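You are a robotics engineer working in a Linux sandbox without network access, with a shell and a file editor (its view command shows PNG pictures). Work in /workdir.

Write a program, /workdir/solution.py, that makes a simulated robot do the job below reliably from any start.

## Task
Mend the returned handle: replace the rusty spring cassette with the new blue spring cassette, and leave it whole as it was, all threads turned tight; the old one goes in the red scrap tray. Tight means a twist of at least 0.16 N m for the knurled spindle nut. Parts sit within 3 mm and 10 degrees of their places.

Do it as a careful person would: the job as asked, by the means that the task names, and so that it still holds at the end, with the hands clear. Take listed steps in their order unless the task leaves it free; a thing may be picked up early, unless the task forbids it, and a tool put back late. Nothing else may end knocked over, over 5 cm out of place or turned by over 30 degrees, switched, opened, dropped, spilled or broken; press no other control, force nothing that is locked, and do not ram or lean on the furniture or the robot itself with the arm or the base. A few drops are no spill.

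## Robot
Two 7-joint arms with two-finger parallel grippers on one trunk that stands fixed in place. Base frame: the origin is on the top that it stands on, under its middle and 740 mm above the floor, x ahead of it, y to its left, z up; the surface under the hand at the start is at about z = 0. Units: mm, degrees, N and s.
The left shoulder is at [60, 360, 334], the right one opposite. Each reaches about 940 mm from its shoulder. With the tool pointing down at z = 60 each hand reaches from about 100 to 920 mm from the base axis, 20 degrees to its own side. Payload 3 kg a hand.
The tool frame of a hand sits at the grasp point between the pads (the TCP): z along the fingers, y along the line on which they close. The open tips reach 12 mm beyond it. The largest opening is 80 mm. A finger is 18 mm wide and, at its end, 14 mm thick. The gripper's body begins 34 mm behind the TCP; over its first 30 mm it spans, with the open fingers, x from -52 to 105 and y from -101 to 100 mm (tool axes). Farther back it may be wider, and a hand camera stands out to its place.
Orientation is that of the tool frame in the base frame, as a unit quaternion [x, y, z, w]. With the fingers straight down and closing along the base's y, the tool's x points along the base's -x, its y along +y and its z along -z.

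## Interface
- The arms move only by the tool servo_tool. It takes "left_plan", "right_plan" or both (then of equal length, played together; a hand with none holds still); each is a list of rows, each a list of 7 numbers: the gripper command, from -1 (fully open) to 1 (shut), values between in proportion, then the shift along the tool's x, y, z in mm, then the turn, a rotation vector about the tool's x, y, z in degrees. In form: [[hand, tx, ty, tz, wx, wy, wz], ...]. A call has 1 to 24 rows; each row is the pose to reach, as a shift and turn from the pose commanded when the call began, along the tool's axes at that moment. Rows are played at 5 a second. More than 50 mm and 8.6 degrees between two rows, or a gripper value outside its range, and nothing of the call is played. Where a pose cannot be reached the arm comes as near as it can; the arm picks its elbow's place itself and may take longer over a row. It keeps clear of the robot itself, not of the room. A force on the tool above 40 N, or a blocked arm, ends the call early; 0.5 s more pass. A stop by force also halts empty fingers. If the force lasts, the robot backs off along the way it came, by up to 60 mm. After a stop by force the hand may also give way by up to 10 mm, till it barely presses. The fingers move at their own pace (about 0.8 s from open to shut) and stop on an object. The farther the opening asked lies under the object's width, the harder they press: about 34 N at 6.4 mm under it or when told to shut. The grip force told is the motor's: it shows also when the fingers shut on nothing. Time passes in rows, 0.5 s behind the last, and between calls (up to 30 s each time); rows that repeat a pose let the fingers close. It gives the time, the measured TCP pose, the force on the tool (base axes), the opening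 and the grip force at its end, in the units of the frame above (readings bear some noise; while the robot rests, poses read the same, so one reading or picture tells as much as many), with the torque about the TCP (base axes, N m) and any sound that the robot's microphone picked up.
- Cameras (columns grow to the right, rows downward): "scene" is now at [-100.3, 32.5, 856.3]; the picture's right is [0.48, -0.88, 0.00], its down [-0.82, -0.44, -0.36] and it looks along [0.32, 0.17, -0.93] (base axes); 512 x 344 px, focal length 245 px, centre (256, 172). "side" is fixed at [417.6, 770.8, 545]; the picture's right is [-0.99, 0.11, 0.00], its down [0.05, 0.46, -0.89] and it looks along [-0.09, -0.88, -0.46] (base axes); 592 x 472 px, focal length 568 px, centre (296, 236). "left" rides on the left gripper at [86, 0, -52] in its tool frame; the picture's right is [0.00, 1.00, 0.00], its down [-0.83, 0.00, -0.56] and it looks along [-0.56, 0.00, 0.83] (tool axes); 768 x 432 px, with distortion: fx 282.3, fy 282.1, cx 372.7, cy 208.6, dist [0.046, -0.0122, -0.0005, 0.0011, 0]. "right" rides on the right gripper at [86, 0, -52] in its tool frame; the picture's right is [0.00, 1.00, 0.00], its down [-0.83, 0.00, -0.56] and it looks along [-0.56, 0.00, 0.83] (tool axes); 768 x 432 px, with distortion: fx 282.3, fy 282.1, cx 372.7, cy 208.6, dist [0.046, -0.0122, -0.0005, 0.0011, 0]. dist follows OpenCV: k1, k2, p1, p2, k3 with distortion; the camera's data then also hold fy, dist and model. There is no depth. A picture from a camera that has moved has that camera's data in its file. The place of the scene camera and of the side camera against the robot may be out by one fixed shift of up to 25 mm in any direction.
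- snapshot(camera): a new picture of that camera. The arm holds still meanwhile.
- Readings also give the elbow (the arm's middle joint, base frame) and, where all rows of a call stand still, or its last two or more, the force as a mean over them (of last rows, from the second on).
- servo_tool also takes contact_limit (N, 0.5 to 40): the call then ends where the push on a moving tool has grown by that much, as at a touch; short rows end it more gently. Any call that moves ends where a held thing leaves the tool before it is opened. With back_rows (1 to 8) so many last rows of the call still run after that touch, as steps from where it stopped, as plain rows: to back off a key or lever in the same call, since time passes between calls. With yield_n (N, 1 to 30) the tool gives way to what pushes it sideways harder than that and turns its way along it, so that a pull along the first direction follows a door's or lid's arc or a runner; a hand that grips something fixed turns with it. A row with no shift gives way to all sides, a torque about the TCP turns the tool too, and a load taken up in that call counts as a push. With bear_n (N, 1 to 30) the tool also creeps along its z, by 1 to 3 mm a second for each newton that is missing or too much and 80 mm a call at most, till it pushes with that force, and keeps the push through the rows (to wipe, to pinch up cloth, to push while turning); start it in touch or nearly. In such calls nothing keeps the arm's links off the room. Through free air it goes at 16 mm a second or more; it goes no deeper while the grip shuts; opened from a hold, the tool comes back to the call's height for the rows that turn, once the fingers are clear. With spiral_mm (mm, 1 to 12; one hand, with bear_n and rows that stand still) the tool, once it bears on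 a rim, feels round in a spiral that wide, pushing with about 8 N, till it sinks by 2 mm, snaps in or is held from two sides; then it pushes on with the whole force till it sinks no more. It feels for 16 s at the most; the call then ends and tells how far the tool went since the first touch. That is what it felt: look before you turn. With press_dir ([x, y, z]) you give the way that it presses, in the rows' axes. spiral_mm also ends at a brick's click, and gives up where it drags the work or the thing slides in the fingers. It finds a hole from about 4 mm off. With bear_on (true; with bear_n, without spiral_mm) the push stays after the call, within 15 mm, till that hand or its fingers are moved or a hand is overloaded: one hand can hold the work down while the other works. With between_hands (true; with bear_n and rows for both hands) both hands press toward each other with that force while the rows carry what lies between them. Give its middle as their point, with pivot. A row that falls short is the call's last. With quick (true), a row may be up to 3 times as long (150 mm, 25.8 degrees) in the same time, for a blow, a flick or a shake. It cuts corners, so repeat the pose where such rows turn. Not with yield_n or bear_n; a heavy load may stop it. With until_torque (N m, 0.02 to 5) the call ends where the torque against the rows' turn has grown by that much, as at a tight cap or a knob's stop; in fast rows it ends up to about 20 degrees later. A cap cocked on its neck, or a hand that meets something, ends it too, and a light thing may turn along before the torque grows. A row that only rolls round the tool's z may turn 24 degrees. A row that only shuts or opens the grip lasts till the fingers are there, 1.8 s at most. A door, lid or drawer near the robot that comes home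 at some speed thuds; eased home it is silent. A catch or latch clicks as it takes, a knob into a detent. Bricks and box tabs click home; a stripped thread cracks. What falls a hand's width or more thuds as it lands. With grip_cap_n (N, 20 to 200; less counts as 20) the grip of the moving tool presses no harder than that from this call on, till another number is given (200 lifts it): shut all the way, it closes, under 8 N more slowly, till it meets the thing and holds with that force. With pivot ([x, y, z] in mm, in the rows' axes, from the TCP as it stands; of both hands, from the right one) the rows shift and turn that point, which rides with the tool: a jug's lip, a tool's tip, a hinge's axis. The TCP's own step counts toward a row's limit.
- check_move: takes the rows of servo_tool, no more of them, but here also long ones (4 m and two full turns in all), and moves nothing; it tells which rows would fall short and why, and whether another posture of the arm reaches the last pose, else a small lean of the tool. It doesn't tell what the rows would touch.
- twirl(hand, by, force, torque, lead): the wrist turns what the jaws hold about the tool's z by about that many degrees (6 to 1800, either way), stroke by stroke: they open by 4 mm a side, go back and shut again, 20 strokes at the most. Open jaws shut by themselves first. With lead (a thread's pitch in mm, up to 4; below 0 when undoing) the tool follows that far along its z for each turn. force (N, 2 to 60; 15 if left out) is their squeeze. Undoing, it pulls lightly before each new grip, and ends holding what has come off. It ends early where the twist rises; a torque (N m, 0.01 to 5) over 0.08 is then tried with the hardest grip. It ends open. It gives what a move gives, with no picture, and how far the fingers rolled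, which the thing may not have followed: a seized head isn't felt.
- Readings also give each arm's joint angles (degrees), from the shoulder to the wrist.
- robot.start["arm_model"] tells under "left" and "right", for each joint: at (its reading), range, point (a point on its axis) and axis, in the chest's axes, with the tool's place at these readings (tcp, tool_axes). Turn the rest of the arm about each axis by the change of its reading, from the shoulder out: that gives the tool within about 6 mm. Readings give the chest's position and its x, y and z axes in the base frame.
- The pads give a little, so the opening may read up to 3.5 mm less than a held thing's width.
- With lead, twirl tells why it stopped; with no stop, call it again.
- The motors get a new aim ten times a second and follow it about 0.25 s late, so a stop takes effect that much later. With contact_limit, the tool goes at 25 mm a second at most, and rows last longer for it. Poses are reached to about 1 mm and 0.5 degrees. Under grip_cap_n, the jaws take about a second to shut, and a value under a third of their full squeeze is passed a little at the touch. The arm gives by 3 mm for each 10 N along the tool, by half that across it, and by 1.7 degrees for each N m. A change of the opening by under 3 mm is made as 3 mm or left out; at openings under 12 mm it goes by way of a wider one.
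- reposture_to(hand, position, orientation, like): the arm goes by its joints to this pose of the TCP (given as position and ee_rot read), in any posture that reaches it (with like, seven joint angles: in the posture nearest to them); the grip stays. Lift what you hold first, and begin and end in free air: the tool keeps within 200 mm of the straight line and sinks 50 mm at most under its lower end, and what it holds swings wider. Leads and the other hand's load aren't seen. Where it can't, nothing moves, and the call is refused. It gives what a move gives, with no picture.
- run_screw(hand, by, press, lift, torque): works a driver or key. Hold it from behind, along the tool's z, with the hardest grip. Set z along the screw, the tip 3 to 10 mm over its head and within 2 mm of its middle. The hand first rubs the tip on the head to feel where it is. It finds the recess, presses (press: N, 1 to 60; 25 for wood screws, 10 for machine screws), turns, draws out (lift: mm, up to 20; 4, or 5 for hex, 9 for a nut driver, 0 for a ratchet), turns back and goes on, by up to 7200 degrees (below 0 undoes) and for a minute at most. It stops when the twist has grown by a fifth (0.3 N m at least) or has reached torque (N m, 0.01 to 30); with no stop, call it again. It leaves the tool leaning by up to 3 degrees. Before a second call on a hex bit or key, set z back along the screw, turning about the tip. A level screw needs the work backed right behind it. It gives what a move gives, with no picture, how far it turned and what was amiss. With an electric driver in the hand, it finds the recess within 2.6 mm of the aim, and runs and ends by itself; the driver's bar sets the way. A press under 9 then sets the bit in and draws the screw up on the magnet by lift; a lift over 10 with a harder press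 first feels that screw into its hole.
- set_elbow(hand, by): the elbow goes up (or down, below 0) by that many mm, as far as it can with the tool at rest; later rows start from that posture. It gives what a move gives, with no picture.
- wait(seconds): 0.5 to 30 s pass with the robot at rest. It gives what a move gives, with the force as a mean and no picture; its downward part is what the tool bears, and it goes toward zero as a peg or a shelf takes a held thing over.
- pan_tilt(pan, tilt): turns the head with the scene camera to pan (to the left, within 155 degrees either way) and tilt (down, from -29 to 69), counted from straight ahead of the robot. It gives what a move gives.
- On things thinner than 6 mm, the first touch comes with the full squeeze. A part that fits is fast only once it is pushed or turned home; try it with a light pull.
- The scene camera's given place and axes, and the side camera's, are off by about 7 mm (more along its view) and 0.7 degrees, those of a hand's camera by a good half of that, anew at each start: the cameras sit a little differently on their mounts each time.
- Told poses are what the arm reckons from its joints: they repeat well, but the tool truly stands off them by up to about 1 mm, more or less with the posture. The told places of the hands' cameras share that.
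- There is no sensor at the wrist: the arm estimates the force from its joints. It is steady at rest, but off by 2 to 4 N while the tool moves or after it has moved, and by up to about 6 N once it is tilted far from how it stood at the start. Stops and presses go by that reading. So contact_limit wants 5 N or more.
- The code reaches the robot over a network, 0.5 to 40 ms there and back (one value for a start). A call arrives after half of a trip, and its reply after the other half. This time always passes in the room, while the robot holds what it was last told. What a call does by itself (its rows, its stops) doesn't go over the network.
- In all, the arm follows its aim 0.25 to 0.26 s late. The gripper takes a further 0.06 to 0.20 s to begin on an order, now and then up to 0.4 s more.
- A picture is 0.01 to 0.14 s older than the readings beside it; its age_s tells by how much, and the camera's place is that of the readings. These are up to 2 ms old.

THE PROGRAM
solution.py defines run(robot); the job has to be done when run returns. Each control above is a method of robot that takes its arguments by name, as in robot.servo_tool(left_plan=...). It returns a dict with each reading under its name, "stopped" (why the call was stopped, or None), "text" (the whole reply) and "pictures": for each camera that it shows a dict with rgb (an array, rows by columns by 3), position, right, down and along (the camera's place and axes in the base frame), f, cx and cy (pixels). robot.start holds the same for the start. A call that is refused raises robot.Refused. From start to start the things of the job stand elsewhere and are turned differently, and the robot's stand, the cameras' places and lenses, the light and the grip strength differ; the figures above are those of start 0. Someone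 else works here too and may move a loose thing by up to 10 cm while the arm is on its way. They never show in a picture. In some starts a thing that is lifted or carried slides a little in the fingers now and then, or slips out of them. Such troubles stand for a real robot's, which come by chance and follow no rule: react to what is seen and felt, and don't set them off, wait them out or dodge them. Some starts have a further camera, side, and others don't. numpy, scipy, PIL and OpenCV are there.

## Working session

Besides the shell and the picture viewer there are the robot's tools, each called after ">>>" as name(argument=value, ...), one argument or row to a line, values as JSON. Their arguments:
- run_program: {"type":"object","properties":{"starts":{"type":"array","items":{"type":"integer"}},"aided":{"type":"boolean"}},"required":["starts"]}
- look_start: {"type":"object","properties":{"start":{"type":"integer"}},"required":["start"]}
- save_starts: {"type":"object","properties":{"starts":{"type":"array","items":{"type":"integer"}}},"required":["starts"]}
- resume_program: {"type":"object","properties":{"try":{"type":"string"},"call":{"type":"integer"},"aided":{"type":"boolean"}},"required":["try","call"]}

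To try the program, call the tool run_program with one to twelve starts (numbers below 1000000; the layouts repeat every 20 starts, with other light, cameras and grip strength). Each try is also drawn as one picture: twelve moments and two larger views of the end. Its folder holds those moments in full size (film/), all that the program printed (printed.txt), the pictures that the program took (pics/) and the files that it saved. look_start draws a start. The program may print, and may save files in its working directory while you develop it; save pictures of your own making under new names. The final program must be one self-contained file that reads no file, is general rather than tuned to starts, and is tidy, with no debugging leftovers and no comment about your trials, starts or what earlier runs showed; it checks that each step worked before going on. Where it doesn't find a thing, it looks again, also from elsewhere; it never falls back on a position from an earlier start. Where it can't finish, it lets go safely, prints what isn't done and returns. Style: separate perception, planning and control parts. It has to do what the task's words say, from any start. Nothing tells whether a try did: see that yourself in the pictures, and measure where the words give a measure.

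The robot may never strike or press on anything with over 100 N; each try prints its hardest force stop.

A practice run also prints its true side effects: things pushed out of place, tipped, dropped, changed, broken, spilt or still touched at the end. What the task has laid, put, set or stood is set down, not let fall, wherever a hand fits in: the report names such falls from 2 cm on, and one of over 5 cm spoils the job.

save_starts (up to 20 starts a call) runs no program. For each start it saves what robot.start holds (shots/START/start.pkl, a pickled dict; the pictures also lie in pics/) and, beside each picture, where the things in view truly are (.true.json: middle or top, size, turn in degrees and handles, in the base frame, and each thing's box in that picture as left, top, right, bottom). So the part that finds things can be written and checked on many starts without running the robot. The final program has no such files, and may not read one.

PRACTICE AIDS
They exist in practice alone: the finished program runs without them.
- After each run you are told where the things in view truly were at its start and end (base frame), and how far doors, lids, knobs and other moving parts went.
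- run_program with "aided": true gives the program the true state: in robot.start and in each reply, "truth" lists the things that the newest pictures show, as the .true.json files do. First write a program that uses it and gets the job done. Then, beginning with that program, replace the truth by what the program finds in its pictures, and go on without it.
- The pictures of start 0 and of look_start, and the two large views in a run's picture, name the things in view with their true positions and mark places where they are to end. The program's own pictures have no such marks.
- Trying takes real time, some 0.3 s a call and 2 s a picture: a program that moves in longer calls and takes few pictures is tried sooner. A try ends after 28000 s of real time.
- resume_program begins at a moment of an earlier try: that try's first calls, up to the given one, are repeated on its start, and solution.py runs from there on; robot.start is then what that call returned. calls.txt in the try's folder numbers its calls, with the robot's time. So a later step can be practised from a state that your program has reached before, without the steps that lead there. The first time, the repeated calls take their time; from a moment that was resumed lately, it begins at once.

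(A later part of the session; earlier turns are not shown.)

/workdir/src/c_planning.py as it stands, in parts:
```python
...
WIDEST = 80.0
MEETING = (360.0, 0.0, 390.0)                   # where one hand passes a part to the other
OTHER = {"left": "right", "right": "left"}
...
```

```bash
cd /workdir; cat src/d_control.py
```

```text
# ======================================================================================
# Control
# ======================================================================================

GRIP_FORCE = 40.0
TIGHT = 0.25                                    # N m; the job asks for 0.16, and the arm's reading is rough
SEEN, SURE = 0.5, 0.7                           # shares of its outline by which a part counts as seen
SLIDE = 5.0                                     # how far a part may slide down in the fingers unnoticed
CARRY_HEIGHT = STUD_TOP + 15
STILL = np.eye(4)
SURVEY_SPOTS = ((290, -60, 0), (290, 170, 0), (290, -270, 0), (150, -130, 0), (150, 130, 0))


@dataclass
class Load:
    """A part in the hand, and the tool's pose in the part's frame."""
    part: Part
    grip: np.ndarray

    @property
    def balls(self):
        balls = part_balls(self.part)
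        return np.c_[carry(inverse(self.grip), balls[:, :3]), balls[:, 3]]


class Arm:
    """One arm with its gripper and camera. Its aim is the pose last commanded, its pose the one last read."""

    def __init__(self, robot, side):
        self.robot, self.side = robot, side
        self.mount_error, self.calibrated = np.zeros(6), False
        self.jaw_command, self.load, self.heard = -1.0, None, ""
        self.read(robot.start)
        self.aim = self.pose

    def read(self, reply):
        def reading(name):
            return np.array(reply[f"{self.side}_{name}"], float)

        self.pose = shift(*reading("position"))
        self.pose[:3, :3] = Rotation.from_quat(reading("ee_rot")).as_matrix()
        self.joints, self.opening = reading("joint angles"), float(reading("opening"))
        self.heard += "".join(line for line in reply["text"].splitlines() if line.startswith("heard"))

    def call(self, control, **arguments):
        """Use one of the robot's controls, and notice at once when the load is lost."""
        try:
            reply = getattr(self.robot, control)(**arguments)
        except self.robot.Refused as refusal:
            raise Blocked(f"{control} was refused: {refusal}") from None
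        self.read(reply)
        if self.load and not self.holds(self.load.part):
            self.load, self.aim = None, self.pose
            raise Mishap("it has slipped out of the fingers")
        return reply

    def look(self):
        return View(self.robot.snapshot(camera=self.side)["pictures"][self.side], self.mount_error)

    def play(self, steps, **options):
        """Play poses that are given from the aim, one row each. False if the call was stopped."""
        plan = np.array([[self.jaw_command, *step[:3, 3], *rotation_vector(step)] for step in steps])
        stopped = self.call("servo_tool", **{f"{self.side}_plan": plan.tolist()}, **options)["stopped"]
        self.aim = self.pose if stopped or "bear_n" in options else self.aim @ steps[-1]
        return not stopped

    def move(self, target, step=25.0, **options):
        """Go straight to the target, so many mm a row. False if the call was stopped."""
        while True:
            rest = inverse(self.aim) @ target
            way, spin = rest[:3, 3], rotation_vector(rest)
            count = int(max(np.linalg.norm(way) / step, np.linalg.norm(spin) / 8)) + 1
            shares = np.arange(1, min(count, 24) + 1) / count
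            if not self.play([shift(*way * share) @ turn(*spin * share) for share in shares], **options):
                return False
            if count <= 24:
                return True

    def is_at(self, target):
        miss = inverse(target) @ self.pose
        return np.linalg.norm(miss[:3, 3]) < 2 and np.linalg.norm(rotation_vector(miss)) < 2

    def reach(self, target, **options):
        """Go straight to the target through free air, and see to it that the tool is there."""
        for _ in range(3):
            unhindered = self.move(target, **options)
            if self.is_at(target):
                return
            if not unhindered:
                raise Blocked("the hand was stopped on its way")
            self.aim = self.pose
        raise Blocked("the hand fell short of its place")

    def swing(self, pose, posture):
        """Go by the joints to the pose, in about that posture."""
        stopped = self.call("reposture_to", hand=self.side, position=pose[:3, 3].tolist(), like=posture.tolist(),
                            orientation=Rotation.from_matrix(pose[:3, :3]).as_quat().tolist())["stopped"]
        self.aim = pose if self.is_at(pose) else self.pose
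        if stopped:
            raise Mishap(f"the arm was {stopped}")

    def open(self, opening):
        self.jaw_command, self.load = 1 - 2 * min(opening, WIDEST) / WIDEST, None
        self.play([STILL])

    def shut(self):
        self.jaw_command = 1.0
        self.play([STILL] * 3, grip_cap_n=GRIP_FORCE)

    def holds(self, part):
        return 2 * part.radius - 4.5 < self.opening < part.radius + part.reach + 2.5

    def twirl(self, by, force):
        """Turn what is between the jaws along its thread. Returns how far, and whether it stopped early."""
        self.load = None
        reply = self.call("twirl", hand=self.side, by=by, force=force, lead=float(np.sign(by)) * THREAD_PITCH)
        self.aim = self.pose
        return abs(reply["fingers rolled"]), bool(reply["stopped"])


class Job:
    """The steps of the repair. One arm works at a time, while the other is parked."""

    def __init__(self, robot):
        chest = shift(*robot.start["chest position"])
        chest[:3, :3] = np.transpose(robot.start["chest axes"])
        self.arms = {side: Arm(robot, side) for side in OTHER}
        self.room = Room({side: Chain(robot.start["arm_model"][side], chest) for side in OTHER})
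        self.planner = Planner(self.room)
        self.arm = self.arms["right"]
        self.fitter = self.stance = None
        self.survey_spots = list(SURVEY_SPOTS)

    def steps(self):
        plan = self.planner
        return [("find the handle, the tray and the new cassette", self.survey),
                ("take off the dust cup", lambda: self.bring(CUP, plan.bench)),
                ("take off the nut", lambda: self.bring(NUT, plan.plate)),
                ("take off the stop cam", lambda: self.bring(CAM, plan.plate)),
                ("put the rusty cassette in the scrap tray", lambda: self.bring(OLD, plan.tray)),
                ("fit the blue cassette", lambda: self.bring(NEW, plan.spindle)),
                ("fit the stop cam", lambda: self.bring(CAM, plan.spindle)),
                ("fit the nut and turn it tight", lambda: self.bring(NUT, plan.spindle)),
                ("press on the dust cup", lambda: self.bring(CUP, plan.spindle))]

    # ---- getting about ----

    def follow(self, postures, end=None):
        """Go through the postures, by the joints or else with the tool along the same way; end is the last pose."""
        arm, chain, hops = self.arm, self.room.chains[self.arm.side], []
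        for start, goal in zip([arm.joints] + postures, postures):
            hops += list(np.linspace(start, goal, int(np.abs(goal - start)[:6].max() / 45) + 2)[1:])
        poses = chain.forward(np.array(hops))[0]
        if end is not None:
            poses[-1] = end
        for pose, posture in zip(poses, hops):
            try:
                arm.swing(pose, posture)
            except Blocked:
                for stop in [*chain.forward(np.linspace(arm.joints, posture, 5)[1:-1])[0], pose]:
                    arm.reach(stop)

    def travel(self, posture, pose=None):
        arm = self.arm
        self.stance = arm.side, posture
        way = self.planner.route(arm.side, arm.joints, posture, arm.opening, arm.load and arm.load.balls)
        if way is None:
            raise Blocked("there is no free way for the arm")
        self.follow(way, pose)

    def use(self, side):
        """Make ready to work with one arm: the other is parked, and this one's camera is calibrated."""
        other, parking = self.arms[OTHER[side]], self.room.parking[OTHER[side]]
        if other is self.arm:
            self.travel(parking)
        elif np.abs(other.joints - parking).max() > 20:
            self.arm = other
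            self.follow([parking])
        self.arm = self.arms[side]
        if not self.arm.calibrated:
            self.calibrate()

    def centre_wrist(self):
        """Roll the hand till its last joint has room to turn either way."""
        arm = self.arm
        arm.reach(arm.aim @ turn(0, 0, self.room.chains[arm.side].roll_to_middle(arm.joints)))

    def back_off(self):
        """Take the open hand away from whatever it is next to."""
        arm = self.arm
        if arm.pose[2, 3] < 70 + PLATE_TOP * self.room.over_handle(arm.pose):
            arm.reach(arm.aim @ shift(0, 0, -HOVER))

    def views_of(self, spot, *sights):
        """Pictures of the spot, one for each distance and lean that the arm can get to."""
        for distance, lean in sights:
            for posture in self.planner.sights(self.arm.side, spot, distance, lean, self.arm.joints)[:2]:
                with contextlib.suppress(Blocked):
                    self.travel(posture)
                    yield self.arm.look()
                    break

    def overviews(self):
        """Pictures of the bench from above, each from another place."""
        for _ in SURVEY_SPOTS:
            self.survey_spots.append(self.survey_spots.pop(0))
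            yield from self.views_of(self.survey_spots[-1], (430, STRAIGHT_DOWN))

    # ---- finding things ----

    def survey(self):
        room = self.room
        for side in ("left", "right"):
            self.arm = self.arms[side]
            self.follow([room.chains[side].drawn_in(self.arm.joints)] + [room.parking[side]] * (side == "left"))
        views, handle = [], None
        for view in self.overviews():
            views.append(view)
            handle = find_handle(view) if handle is None else handle
            room.tray = find_tray(view) if room.tray is None else room.tray
            if handle is not None and room.tray is not None:
                break
        else:
            raise Trouble("the handle or the scrap tray is not to be seen")
        slanted = list(self.views_of(handle[:3, 3] + [230, 0, 0], (500, 10)))
        room.handle, room.leaflet = handle, find_leaflet(views[-1:] + slanted, handle)
        room.parts = {part: raised(handle, part.seat) @ turn(0, 0, part.lug_way) for part in (OLD, CAM, NUT, CUP)}
        self.search(NEW, views)
        self.fitter = self.planner.fitter()
        self.use(self.fitter)

    def calibrate(self):
        """Learn how the camera sits on the hand, and where exactly the handle is."""
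        arm, room, views = self.arm, self.room, []
        for posture in self.planner.calibration_postures(arm.side, arm.joints):
            with contextlib.suppress(Blocked):
                self.travel(posture)
                views.append(arm.look())
        arm.calibrated = True
        mount_error, handle, share = calibrate(views, room.handle) if len(views) >= 3 else (None, None, 0)
        if share > 0.4:
            arm.mount_error = mount_error
            if arm.side == self.fitter:
                room.set_handle(handle)
        elif arm.side == self.fitter:
            raise Trouble("the handle is not seen well enough to work on it")

    def search(self, part, views, on_spindle=False):
        """Look for a part all over the bench: in the given pictures first, then from one place after the other."""
        room, best, best_share = self.room, None, SEEN
        room.parts.pop(part, None)
        for view in itertools.chain(views, self.overviews()):
            tries = [find_part(view, part, shift(250, 0, level), 520, lambda places: room.ground(part, places) == level)
                     for level in (0, TRAY_FLOOR, HOLDER_FOOT, PLATE_TOP)]
            for pose, share in tries + ([find_on_spindle(view, part, room.handle)] if on_spindle else []):
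                if share > best_share:
                    best, best_share = pose, share
            if best_share > SURE:
                break
        if best is None:
            raise Trouble(f"the {part.name} is not to be seen")
        room.parts[part] = best

    def locate(self, part, view):
        """Find a part in a close view. Returns by how many mm and degrees it lay off."""
        room, expected = self.room, self.room.parts[part]
        if part in room.stacked():
            pose, share = find_on_spindle(view, part, room.handle)
        else:
            pose, share = find_part(view, part, expected, 12)
            if share < SEEN:
                pose, share = find_part(view, part, expected, 120, lambda places: room.ground(part, places) == places[:, 2])
        if share < SEEN - 0.1 * (part is CUP):
            raise Mishap("it is not seen where it should be")
        room.parts[part] = pose
        return np.linalg.norm((pose - expected)[:3, 3]), abs(wrap(heading(pose) - heading(expected))) * part.keyed

    def check_tray(self, view):
        """See that the tray stands where it stood; if not, find it again."""
        room, last = self.room, self.room.tray
        for view in itertools.chain([view], self.overviews()):
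            tray = find_tray(view, last)
            if tray is not None:
                room.tray = tray
                break
        else:
            raise Trouble("the scrap tray is not to be seen")
        if apart(tray, last) > 12 or abs(wrap(2 * (heading(tray) - heading(last)))) > 20:
            raise Mishap("the tray has been moved")

    # ---- moving parts ----

    def bring(self, part, goal_of):
        """Carry a part to its goal, by way of the bench where one grip or one arm won't do."""
        upset = False
        for _ in range(14):
            try:
                if upset:
                    self.recover(part)
                upset, goal = False, goal_of(part)
                leg = self.approach(part, goal)
                self.take(part, leg)
                self.put(leg.goal)
                if leg.goal is goal:
                    return
            except Mishap as mishap:
                print(f"The {part.name}: {mishap}. Trying again.")
                upset = True
                if isinstance(mishap, Blocked):
                    self.planner.shun(*self.stance)
        raise Trouble(f"too many mishaps with the {part.name}")

    def approach(self, part, goal):
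        """Bring a hand over the part, wherever it has got to. Returns the plan for the carry."""
        leg = None
        for _ in range(6):
            if leg is None:
                self.room.make_way(self.room.parts[part][:3, 3])
                leg = self.planner.next_leg(part, goal, self.fitter)
            if leg is None:
                raise Trouble(f"no arm can carry the {part.name} to its place")
            self.use(leg.side)
            tool = leg.tool(self.room.parts[part])
            costs, postures = self.planner.stances(leg.side, tool[None], leg.opening, part)
            if np.isinf(costs[0]):
                leg = None
                continue
            hover, self.stance = tool @ shift(0, 0, -HOVER), (leg.side, postures[0])
            if np.abs(postures[0] - self.arm.joints).max() < 15 and apart(hover, self.arm.pose) < 60:
                self.arm.reach(hover)
            else:
                self.travel(postures[0], hover)
            distance, angle = self.locate(part, self.arm.look())
            if distance < 2 and angle < 3:
                return leg
            if distance > 12 or angle > 15:
                leg = None
        raise Mishap("it does not stay in its place")

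    def take(self, part, leg):
        arm, room = self.arm, self.room
        pose, stacked = room.parts[part], part in room.stacked()
        tool = leg.tool(pose)
        arm.open(leg.opening)
        arm.reach(tool @ shift(0, 0, -40))
        arm.reach(tool, step=5, contact_limit=10)
        arm.shut()
        if not arm.holds(part):
            raise Mishap("the jaws did not close on it")
        if stacked and part is NUT:
            pose = self.unscrew(pose)
        grip = inverse(pose) @ arm.pose
        arm.load = Load(part, grip @ shift(0, inverse(grip)[1, 3], 0))
        del room.parts[part]
        if stacked and part is CUP:
            arm.move(raised(arm.aim, 16), step=1.5)
        self.lift()
        if stacked and part is NUT:
            self.centre_wrist()

    def lift(self):
        """Raise the hand till what it holds is clear of the stud, or well off the bench."""
        arm = self.arm
        underside = (arm.pose @ inverse(arm.load.grip))[2, 3]
        if underside > PLATE_TOP - 5:
            arm.reach(raised(arm.aim, max(0, CARRY_HEIGHT - underside)), step=6)
        elif underside < 30:
            arm.reach(arm.aim @ shift(0, 0, -45))

    def put(self, goal):
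        """Carry the load to the goal, put it there, and see that it is there."""
        arm, room, part, grip = self.arm, self.room, self.arm.load.part, self.arm.load.grip
        _, place, posture = self.planner.best_place(arm.side, part, grip, goal, arm.joints)
        if place is None:
            raise Mishap("with this grip the arm does not reach its place")
        tool = place @ grip
        above = raised(tool, min(45, CARRY_HEIGHT - place[2, 3]))
        self.travel(room.chains[arm.side].solve(above[None], posture[None])[0][0], above)
        if goal.kind == "tray":
            self.check_tray(arm.look())
            self.travel(room.chains[arm.side].solve(above[None], posture[None])[0][0], above)
        if goal.kind != "spindle":
            self.set_down(tool)
        else:
            {NUT: self.screw_on, CUP: self.press_on}.get(part, self.slip_on)(tool)
        room.parts[part] = place
        arm.open(part.opening)
        arm.reach(arm.aim @ shift(0, 0, -HOVER))
        view = arm.look()
        distance, angle = self.locate(part, view)
        if goal.kind == "tray":
            self.check_tray(view)
        if goal.kind == "spindle" and (distance > 3 or angle > 8) or goal.kind == "tray" and distance > 20:
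            raise Mishap("it does not lie as it should")

    def set_down(self, tool):
        """Lower the load till it touches."""
        arm = self.arm
        for _ in range(3):
            arm.move(raised(tool, -2.5), step=3, contact_limit=6)
            if arm.pose[2, 3] < tool[2, 3] + 2:
                return
        if arm.pose[2, 3] > tool[2, 3] + SLIDE + 3:
            raise Blocked("something is in the way")

    def recover(self, part):
        """Get to where the part lies at a known place and the hand is empty."""
        arm, room = self.arm, self.room
        if arm.load:
            self.lift()
            self.put(self.planner.bench(part))
            return
        last = room.parts.pop(part, arm.pose)
        arm.open(max(arm.opening, part.opening))
        self.back_off()
        views = self.views_of(last[:3, 3] * [1, 1, room.over_handle(last) * 0.7], (280, STRAIGHT_DOWN), (290, 10))
        self.search(part, views, on_spindle=apart(last, room.handle) < 40)

    def withdraw(self):
        """Leave nothing in the hand, and the hand clear of the work."""
        arm = self.arm
        with contextlib.suppress(Trouble):
            if arm.load:
                self.recover(arm.load.part)
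        with contextlib.suppress(Trouble):
            if arm.load:
                arm.move(raised(arm.aim, -arm.aim[2, 3]), step=3, contact_limit=6)
        with contextlib.suppress(Trouble):
            arm.open(max(arm.opening, arm.load.part.opening if arm.load else 0))
            self.back_off()
            self.travel(self.room.parking[arm.side])

    # ---- work on the spindle ----

    def unscrew(self, pose):
        """Undo the gripped nut till it is free. Returns its pose then."""
        arm = self.arm
        height, middles = arm.pose[2, 3] - pose[2, 3], []
        for _ in range(6):
            arm.twirl(-800, GRIP_FORCE)
            middles.append(arm.pose[:2, 3])
            if arm.holds(NUT):
                arm.shut()
                if len(middles) > 2:
                    self.room.set_handle(frame((*np.mean(middles, axis=0), 0), heading(self.room.handle)))
                return raised(self.room.handle, arm.pose[2, 3] - height)
        raise Mishap("it does not come off its thread")

    def slip_on(self, tool):
        """Lower a keyed part over the stud and the square, feeling for the way where it catches."""
        def seated():
            return arm.pose[2, 3] < tool[2, 3] + SLIDE

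        arm = self.arm
        wiggle = [turn(0, 0, 5 * np.sin(phase)) for phase in np.linspace(0, 2 * np.pi, 17)[1:]]
        for attempt in range(4):
            if attempt > 1:
                arm.play(wiggle, bear_n=6, yield_n=3)
            arm.move(raised(arm.aim, tool[2, 3] - 2 - arm.aim[2, 3]), step=2, contact_limit=7)
            if not seated():
                arm.play([STILL] * 2, bear_n=8, spiral_mm=3 + attempt)
            if seated():
                arm.play([STILL] * 3, bear_n=8)
                return
        raise Mishap("it does not go down on the spindle")

    def screw_on(self, tool):
        """Set the nut on the stud, run it down its thread and turn it tight."""
        arm, whole = self.arm, 360 * THREAD_TURNS
        start = raised(tool, THREAD_TURNS * THREAD_PITCH)
        arm.move(raised(start, -2), step=1.5, contact_limit=6)
        if arm.pose[2, 3] > start[2, 3] + 1.2:
            arm.play([STILL] * 2, bear_n=6, spiral_mm=4)
        self.room.parts[NUT] = raised(self.room.handle, NUT.rests[1])
        rolled = 0.0
        for _ in range(7):
            angle, stopped = arm.twirl(720, 15)
            rolled += angle
            if rolled > whole + (-200 if stopped else 200):
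                return self.tighten(tool)
            arm.reach(tool_pose((*tool[:2, 3], arm.pose[2, 3]), heading(arm.pose) + 180))
        raise Mishap("it does not run down its thread")

    def tighten(self, tool):
        """Turn the nut with the hardest grip till the twist has been reached in two strokes running."""
        arm, reached = self.arm, 0
        roll = self.room.chains[arm.side].roll_to_middle(arm.joints)
        start = tool_pose(tool[:3, 3], heading(arm.pose) + 180) @ turn(0, 0, np.clip(roll - 30, -170, 170))
        for _ in range(10):
            arm.open(NUT.opening - 10)
            arm.reach(start)
            arm.shut()
            if not arm.holds(NUT):
                break
            free = arm.play([turn(0, 0, angle) for angle in range(8, 49, 8)], until_torque=TIGHT)
            reached = 0 if free else reached + 1
            if reached == 2:
                arm.play([turn(0, 0, angle) for angle in (8, 16, 24)])
                return
        raise Mishap("it does not turn tight")

    def press_on(self, tool):
        """Press the cup down till it is heard to snap home."""
        arm = self.arm
        arm.heard = ""
        arm.move(raised(tool, -1), step=2, contact_limit=8)
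        if arm.pose[2, 3] > tool[2, 3] + SLIDE:
            arm.play([STILL] * 2, bear_n=8, spiral_mm=5)
        arm.play([STILL] * 10, bear_n=30)
        if "snap" not in arm.heard:
            arm.move(raised(arm.aim, -15), step=1)
        if "snap" not in arm.heard:
            raise Mishap("it does not snap home")


def run(robot):
    job = Job(robot)
    steps = job.steps()
    try:
        while steps:
            steps[0][1]()
            print("Done:", steps.pop(0)[0])
    except Trouble as trouble:
        print(f"Stopped: {trouble}. Not done: {'; '.join(name for name, _ in steps)}.")
    job.withdraw()
```

```bash
cd /workdir; cat dev/hooks.py dev/drops.py dev/lg.sh dev/sum.sh dev/pic.py dev/crop.py dev/tp.py dev/t12.py; ls runs; ls runs | wc -l; df -h /workdir | tail -1
```

```text
# ---- dev hooks ----
import time as _time
np.set_printoptions(suppress=True, linewidth=220, precision=2)
_S = dict(n=0, truth={}, t=0)
def _xyz(p): return '(%.1f %.1f %.1f y%.1f t%.1f)' % (*p[:3, 3], heading(p), tilt(p))
def _extra(rep):
    skip = ('time_s', 'left_', 'right_', 'chest', 'head pan', 'right joints', 'left joints')
    s = ' | '.join(l for l in rep['text'].split('\n') if not l.startswith(skip))
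    for a, b in (('the force on the tool changed by as much as was asked', 'TOUCH'), ("; the commanded pose now lies on the row's line, as far along as the tool got", ''),
                 ('; the commanded pose is now the measured one', ''), ('stopped in row ', 'row'), (' (left hand):', ''), (' (right hand):', ''),
                 ('it sank and bears again, or is held from two sides', 'SANK'), (' tool went since the first touch', '')):
        s = s.replace(a, b)
    return s[:200]
class _Spy:
    def __init__(self, robot): self.r = robot; self.start = robot.start; self.Refused = robot.Refused
    def __getattr__(self, control):
        def f(**a):
            side = a.get('hand') or a.get('camera') or ('left' if 'left_plan' in a else 'right')
            try: rep = getattr(self.r, control)(**a)
            except self.Refused as e:
                print('   REFUSED', control, side, np.round(a.get('position', 0)), np.round(a.get('like', 0)), e); raise
            _S['n'] += 1
            if control == 'snapshot':
                _S['truth'] = {t['name']: t for t in rep.get('truth', [])}
                print('   #%d look' % _S['n'], side, {n[:4]: (t['centre'], t['yaw'], t['tilt']) for n, t in _S['truth'].items() if n.split()[-1] in ('cassette', 'cam', 'nut', 'cup') and abs(t['tilt']) > 2} or '')
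                return rep
            pose = shift(*rep[side + '_position']); pose[:3, :3] = Rotation.from_quat(rep[side + '_ee_rot']).as_matrix(); q = np.array(rep[side + '_joint angles'])
            opts = ' '.join('%s=%g' % (k[:6], v) for k, v in a.items() if k not in ('left_plan', 'right_plan', 'hand', 'position', 'orientation', 'like'))
            rows = a.get(side + '_plan')
            print('   #%d %.0fs %s %s %s %s%s f%s op%.1f/%.0f %s' % (_S['n'], rep['time_s'], side[0], control[:5] + (str(len(rows)) if rows else ''), opts, _xyz(pose @ turn(0, 180, 0)),
                  ' q' + str(np.round(q).astype(int).tolist()).replace(' ', '') if control != 'servo_tool' else '', str(np.round(rep[side + '_wrist_force']).astype(int).tolist()).replace(' ', ''), rep[side + '_opening'], rep[side + '_finger_force'], _extra(rep)),
                  ('dq %.0f' % np.abs(q - a['like']).max()) if 'like' in a else '')
            return rep
        return f
def _true(part):
    for n, t in _S['truth'].items():
        if part.name in n: return 'TRUE %s y%s t%s' % (t['centre'], t['yaw'], t['tilt'])
    return ''
_fp = find_part
def find_part(view, part, near, span, *a, **k):
    pose, share = _fp(view, part, near, span, *a, **k)
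    if share > .3 or span < 500: print('  find', part.name[:9], span, _xyz(pose), 'share %.2f' % share, _true(part))
    return pose, share
_fs = find_on_spindle
def find_on_spindle(view, part, handle):
    pose, share = _fs(view, part, handle)
    print('  spindle', part.name[:9], _xyz(pose), 'dz %.1f' % (pose[2, 3] - part.seat), 'share %.2f' % share, _true(part)); return pose, share
_cal = calibrate
def calibrate(views, handle):
    r = _cal(views, handle); print('  calibrate', len(views), r[0], _xyz(handle), '->', _xyz(r[1]), 'share %.2f' % r[2]); return r
for _n in ('find_handle', 'find_tray', 'find_leaflet'):
    def _w(f, n):
        def g(*a):
            r = f(*a); print('  ' + n, None if r is None else _xyz(r)); return r
        return g
    globals()[_n] = _w(globals()[_n], _n)
_nl = Planner.next_leg
def _next(self, part, goal, fitter):
    t = _time.process_time(); leg = _nl(self, part, goal, fitter)
    print('  leg', part.name[:9], leg and (leg.side, _xyz(leg.tool(self.room.parts[part]) @ turn(0, 180, 0)), 'aside %.0f' % leg.aside, 'direct' if leg.goal is goal else 'relay', 'cost %.1f' % leg.cost), '%.1fs' % (_time.process_time() - t)); return leg
Planner.next_leg = _next
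_run = run
def run(robot):
    try: _run(_Spy(robot))
    except Exception:
        import traceback; print(traceback.format_exc())
    finally: print('.' * 1500)


# ---- dev: forced drops ----
_D = dict(rng=None, count={}, goal=None)
DROP_LIMIT = {'dust cup': 2, 'spindle nut': 2, 'stop cam': 2, 'rusty spring cassette': 2, 'blue spring cassette': 2}
_take0, _lift0 = Job.take, Job.lift
def _take(self, part, leg):
    if _D['rng'] is None: _D['rng'] = np.random.default_rng(int(abs(self.room.handle[:2, 3].sum()) * 1000))
    key = part.name, leg.goal.kind == 'spindle'
    n = _D['count'].get(key, 0); _D['want'] = n < DROP_LIMIT[part.name] and leg.goal.kind != 'aside'; _D['goal'] = leg.goal
    _D['count'][key] = n + 1
    _take0(self, part, leg)
    if not _D['want']: return
    arm, rng, chain = self.arm, _D['rng'], self.room.chains[self.arm.side]
    grip = arm.load.grip
    _, place, posture = self.planner.best_place(arm.side, part, grip, leg.goal, arm.joints)
    if place is None: return
    above = raised(place @ grip, min(45, CARRY_HEIGHT - place[2, 3]))
    way = self.planner.route(arm.side, arm.joints, chain.solve(above[None], posture[None])[0][0], arm.opening, arm.load.balls)
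    if way is None: return
    stops = [arm.joints] + way
    poses = chain.forward(np.vstack([np.linspace(a, b, 200) for a, b in zip(stops, stops[1:])]))[0]
    rows = [poses[0]]
    for p in poses:
        d = inverse(rows[-1]) @ p
        if np.linalg.norm(d[:3, 3]) > (10 if len(rows) < 2 or part in (NUT, CAM) else 20) or np.linalg.norm(rotation_vector(d)) > 7: rows.append(p)
    rows = rows[1:22]
    if len(rows) < 2: return
    k = int(rng.integers(0, min(len(rows), 14)))
    if leg.goal.kind == 'spindle' and len(rows) < 21: k = int(rng.integers(max(0, len(rows) - 10), len(rows)))
    rows = rows[:k + 3]
    steps = [inverse(arm.aim) @ r for r in rows]
    op = 1 - 2 * min(part.opening, WIDEST) / WIDEST
    plan = [[1.0 if i < k else op, *s[:3, 3], *rotation_vector(s)] for i, s in enumerate(steps)]
    arm.load = None; arm.jaw_command = op
    arm.call('servo_tool', **{arm.side + '_plan': np.array(plan).tolist()}); arm.aim = arm.pose
    print('DROP', part.name, 'at', _xyz(rows[k] @ inverse(grip)), 'rel', (rows[k][:2, 3] - self.room.handle[:2, 3]).round())
    _D['report'] = part
    raise Mishap('forced drop')
Job.take = _take
_search0 = Job.search
def _search(self, part, *a, **k):
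    try: return _search0(self, part, *a, **k)
    finally:
        if _D.get('report') is part:
            _D['report'] = None; h = self.room.handle[:3, 3]
            t = [t for n, t in _S['truth'].items() if part.name in n]
            print('LANDED', part.name, t and ((np.array(t[0]['centre']) - h).round(), 'tilt', t[0]['tilt']), 'found', part in self.room.parts and ((self.room.parts[part][:3, 3] - h).round(), round(tilt(self.room.parts[part]))))
Job.search = _search
#!/bin/bash
# lg.sh RUN FROM_PATTERN N [width] [before]
cd /workdir; grep -v "^\.\.\.\." runs/$1/printed.txt | grep -B${5:-0} -A${3:-30} -m1 -- "$2" | cut -c1-${4:-170}
#!/bin/bash
# sum.sh RUNPREFIX
cd /workdir; for d in $(ls -d runs/$1_* | sort -V); do echo "== $d done $(grep -c ^Done $d/printed.txt) calls $(wc -l < $d/calls.txt) relays $(grep -c "'relay'" $d/printed.txt)"; awk '/#[0-9]+ /{match($0,/#[0-9]+/); n=substr($0,RSTART,RLENGTH)} /Trying again|Stopped|REFUSED|Traceback|Error|look (left|right) \{/{print "   " n, $0}' $d/printed.txt | sed 's/ Trying again.//; s/ spring cassette//' | cut -c1-170 | head -${2:-12}; done
# pic.py cols scale run:call ... -> v/a.png ; call = hook number
import sys, glob, re, cv2, numpy as np
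def files(run):
    looks=[int(m.group(1)) for m in re.finditer(r'#(\d+) look', open(f'/workdir/runs/{run}/printed.txt').read())]
    pics=sorted(f for f in glob.glob(f'/workdir/runs/{run}/pics/*.png') if not re.search(r'/000_',f))
    return dict(zip(looks,pics))
if __name__=='__main__':
    cols,scale=int(sys.argv[1]),float(sys.argv[2]); ims=[]
    for a in sys.argv[3:]:
        run,calls=a.split(':')
        for c in calls.split(','):
            im=cv2.resize(cv2.imread(files(run)[int(c)]),None,fx=scale,fy=scale,interpolation=cv2.INTER_AREA)
            cv2.putText(im,run+':'+c,(4,14),0,.45,(0,255,255),1); ims.append(im)
    h,w=ims[0].shape[:2]; W=np.zeros((h*((len(ims)+cols-1)//cols),w*cols,3),np.uint8)
    for n,i in enumerate(ims): W[n//cols*h:n//cols*h+h,n%cols*w:n%cols*w+w]=i
    cv2.imwrite('/workdir/v/a.png',W)
# crop.py cols k half run:call:x,y,z ... -> v/a.png
import sys; sys.path.insert(0,'/workdir/dev')
exec(open('/workdir/dev/tp.py').read()); from pic import files
cols,k,half=int(sys.argv[1]),float(sys.argv[2]),int(sys.argv[3]); ims=[]
for a in sys.argv[4:]:
    run,calls,p=a.split(':'); p=np.array([float(x) for x in p.split(',')])
    for c in calls.split(','):
        d=load(files(run)[int(c)]); v=View(d,np.zeros(6)); u=np.clip(v.project(p[None])[0],0,[767,431]).astype(int)
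        im=cv2.copyMakeBorder(d['rgb'],200,200,200,200,0)[u[1]+200-half:u[1]+200+half,u[0]+200-half:u[0]+200+half]
        im=cv2.resize(im,None,fx=k,fy=k,interpolation=cv2.INTER_CUBIC); cv2.putText(im,'%s:%s d%.0f'%(run[4:],c,np.linalg.norm(v.place-p)),(3,12),0,.4,(255,255,0),1); ims.append(im)
sheet(ims,cols)
import sys, json, glob, time
exec(open('/workdir/src/a_head.py').read() + open('/workdir/src/b_perception.py').read() + open('/workdir/src/c_planning.py').read())
np.set_printoptions(suppress=True, linewidth=200, precision=2)
def load(f):
    d = json.load(open(f[:-4] + '.json')); d['rgb'] = cv2.imread(f)[:, :, ::-1].copy(); return d
def xyz(p): return None if p is None else np.r_[p[:3, 3], heading(p)].round(2)
def overlay(view, outline, pose, k=4, half=70):
    pts = view.project(view.seen_edges(outline, pose)[0]); c = pts.mean(0).astype(int)
    im = np.clip(255 * (view.rgb / 1.3) ** .7, 0, 255).astype(np.uint8)
    im = cv2.copyMakeBorder(im, 400, 400, 400, 400, 0); c = np.clip(c, -200, 900)
    im = cv2.resize(im[c[1] + 400 - half:c[1] + 400 + half, c[0] + 400 - half:c[0] + 400 + half], None, fx=k, fy=k, interpolation=cv2.INTER_CUBIC)
    for p in pts: cv2.circle(im, tuple(((p - c + half + .5) * k - .5).round().astype(int).tolist()), 1, (0, 255, 0), -1)
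    return im
def sheet(ims, cols, out='v/a.png'):
    h = max(i.shape[0] for i in ims); w = max(i.shape[1] for i in ims)
    W = np.zeros((h * ((len(ims) + cols - 1) // cols), w * cols, 3), np.uint8)
    for n, i in enumerate(ims): W[n // cols * h:n // cols * h + i.shape[0], n % cols * w:n % cols * w + i.shape[1]] = i
    cv2.imwrite('/workdir/' + out, W[:, :, ::-1])

import pickle
def chains_of(start):
    chest = shift(*start['chest position']); chest[:3, :3] = np.array(start['chest axes']).T
    return {s: Chain(start['arm_model'][s], chest) for s in ('left', 'right')}
exec(open('/workdir/dev/t4.py').read().split("if __name__")[0])
for k in (2,16):
  st,room=room_of(k); P=Planner(room)
  for MEETING in ((360,0,390),(320,0,390),(400,0,420),(300,0,330)):
    for giver in ('left','right'):
        grip=P.grips(NUT)[0][0]; g,m=P.meeting(giver,NUT,grip)
        print(k,MEETING,giver,[(s,round(P.stances(s,m[s][0][None],80)[0][0],1),m[s][1].round(),m[s][0][:3,0].round(1), (lambda w: w and len(w))(P.route(s,room.parking[s],m[s][1],80))) for s in m])
002_start1
003_start1
004_start1
005_start1
006_start1
007_start1
008_start1
009_start1
010_start1
011_start1
012_start1
013_start1
014_start1
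015_start1
015_start2
015_start3
016_start1
016_start2
016_start3
016_start4
016_start7
016_start8
017_start1
018_start1
019_start2
019_start7
020_start0
020_start15
020_start2
020_start5
020_start6
020_start7
021_start2
022_start1
022_start2
022_start7
023_start2
024_start0
024_start10
024_start12
024_start14
024_start15
024_start17
024_start18
024_start5
024_start6
024_start9
025_start1
026_start1
026_start11
026_start13
026_start16
026_start19
026_start2
026_start3
026_start4
026_start7
026_start8
58
/dev/vda        252G  1.8G   80G   3% /
```

```bash
cd /workdir; mkdir -p bak; cp -r src bak/src_026b; sed -i 's/MEETING = (360.0, 0.0, 390.0)/MEETING = (400.0, 0.0, 420.0)/' src/c_planning.py; grep -h "^LANDED" -H runs/026_*/printed.txt | cut -c1-200; ls runs/026_start4/pics | head -5; ls runs/026_start4
```

```text
runs/026_start1/printed.txt:LANDED dust cup (array([-112.,  -49.,   20.]), 'tilt', 0) found (array([-112.,  -48.,    0.]), 0)
runs/026_start1/printed.txt:LANDED dust cup (array([-116.,  -50.,   20.]), 'tilt', 0) found (array([-117.,  -49.,    0.]), 0)
runs/026_start1/printed.txt:LANDED spindle nut (array([  2.,  17., 108.]), 'tilt', 0) found (array([-1., 37., 80.]), 0)
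runs/026_start11/printed.txt:LANDED dust cup (array([-160.,  -63.,   20.]), 'tilt', 0) found (array([-160.,  -63.,    0.]), 0)
runs/026_start11/printed.txt:LANDED spindle nut (array([ 0., 57., 86.]), 'tilt', 180) found (array([ 2., 58., 80.]), 0)
runs/026_start11/printed.txt:LANDED stop cam [] found (array([  0., -53.,  80.]), 0)
runs/026_start11/printed.txt:LANDED rusty spring cassette [] found False
runs/026_start13/printed.txt:LANDED dust cup (array([  43., -210.,   20.]), 'tilt', 0) found (array([  43., -212.,    0.]), 0)
runs/026_start13/printed.txt:LANDED spindle nut (array([-1., 67., 86.]), 'tilt', 180) found (array([-0., 67., 80.]), 0)
runs/026_start13/printed.txt:LANDED stop cam (array([  5., -40.,  86.]), 'tilt', 7) found (array([  2., -43.,  80.]), 0)
runs/026_start13/printed.txt:LANDED stop cam (array([-20., -90.,  89.]), 'tilt', 0) found (array([-23., -93.,  80.]), 0)
runs/026_start13/printed.txt:LANDED rusty spring cassette (array([ 28., 177.,   7.]), 'tilt', 0) found (array([ 25., 178.,   0.]), 0)
runs/026_start13/printed.txt:LANDED blue spring cassette (array([-109.,  -97.,    7.]), 'tilt', 180) found (array([-112.,  -97.,    0.]), 0)
runs/026_start13/printed.txt:LANDED blue spring cassette (array([-98., -98.,   7.]), 'tilt', 180) found (array([-100.,  -97.,    0.]), 0)
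runs/026_start13/printed.txt:LANDED blue spring cassette (array([ -82., -106.,    7.]), 'tilt', 180) found (array([ -84., -104.,    0.]), 0)
runs/026_start16/printed.txt:LANDED dust cup (array([-100.,   58.,   20.]), 'tilt', 0) found (array([-100.,   58.,    0.]), 0)
runs/026_start16/printed.txt:LANDED dust cup (array([-150.,   73.,   20.]), 'tilt', 0) found (array([-150.,   74.,    0.]), 0)
runs/026_start16/printed.txt:LANDED spindle nut (array([ -1.,  18., 108.]), 'tilt', 0) found (array([ 2., 43., 80.]), 0)
runs/026_start19/printed.txt:LANDED dust cup (array([-161.,   91.,   20.]), 'tilt', 0) found (array([-162.,   92.,    0.]), 0)
runs/026_start19/printed.txt:LANDED spindle nut (array([-2., 54., 86.]), 'tilt', 0) found (array([-5., 53., 80.]), 0)
runs/026_start19/printed.txt:LANDED stop cam (array([ -4., -42.,  86.]), 'tilt', 6) found (array([ -4., -47.,  80.]), 0)
runs/026_start19/printed.txt:LANDED rusty spring cassette (array([ -1., 326.,  21.]), 'tilt', 90) found False
runs/026_start2/printed.txt:LANDED dust cup (array([-108.,  -13.,   28.]), 'tilt', 90) found False
runs/026_start3/printed.txt:LANDED dust cup (array([  -0., -250.,   20.]), 'tilt', 0) found (array([   0., -251.,    0.]), 0)
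runs/026_start3/printed.txt:LANDED spindle nut (array([  0.,   0., 114.]), 'tilt', 0) found (array([  0.,   0., 102.]), 0)
runs/026_start3/printed.txt:LANDED spindle nut (array([ 0., 55., 86.]), 'tilt', 180) found (array([ 0., 55., 80.]), 0)
runs/026_start3/printed.txt:LANDED stop cam (array([  2., -44.,  86.]), 'tilt', 6) found (array([  3., -49.,  80.]), 0)
runs/026_start3/printed.txt:LANDED rusty spring cassette (array([98., 97., 20.]), 'tilt', 56) found False
runs/026_start4/printed.txt:LANDED dust cup (array([-146.,  -44.,   28.]), 'tilt', 90) found False
runs/026_start7/printed.txt:LANDED dust cup [] found (array([-199.,  -59.,    0.]), 0)
runs/026_start7/printed.txt:LANDED dust cup (array([-122., -103.,   28.]), 'tilt', 90) found (array([-124., -107.,    0.]), 0)
runs/026_start8/printed.txt:LANDED dust cup (array([-104.,  -70.,   20.]), 'tilt', 0) found (array([-104.,  -69.,    0.]), 0)
runs/026_start8/printed.txt:LANDED spindle nut (array([ 4., 51., 86.]), 'tilt', 0) found (array([ 5., 50., 80.]), 0)
runs/026_start8/printed.txt:LANDED stop cam (array([ 0.,  4., 98.]), 'tilt', 0) found (array([ 0.,  0., 93.]), 0)
runs/026_start8/printed.txt:LANDED stop cam [] found (array([  1., -45.,  80.]), 0)
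runs/026_start8/printed.txt:LANDED rusty spring cassette [] found (array([87.,  8.,  0.]), 0)
runs/026_start8/printed.txt:LANDED rusty spring cassette [] found (array([ 73., 168.,   0.]), 0)
runs/026_start8/printed.txt:LANDED blue spring cassette [] found (array([ 85., -95.,   0.]), 0)
runs/026_start8/printed.txt:LANDED blue spring cassette [] found (array([ 106., -102.,    0.]), 0)
runs/026_start8/printed.txt:LANDED blue spring cassette (array([  78., -210.,    7.]), 'tilt', 0) found (array([  76., -209.,    0.]), 0)
runs/026_start8/printed.txt:LANDED blue spring cassette (array([181.,  54.,  17.]), 'tilt', 90) found False
000_left.json
000_left.png
000_right.json
000_right.png
000_scene.json
calls.txt
film
film.png
pics
printed.txt
solution.py
```

```bash
cd /workdir; python3 dev/crop.py 5 2.5 40 026_start4:51,53:154,-63,28 026_start8:233,240:431,-16,17 026_start3:162:398,27,20 026_start19:131:300,356,21 026_start11:123,125:290,260,11 026_start1:88,91,93:302,-3,108
```

```text
(no output)
```

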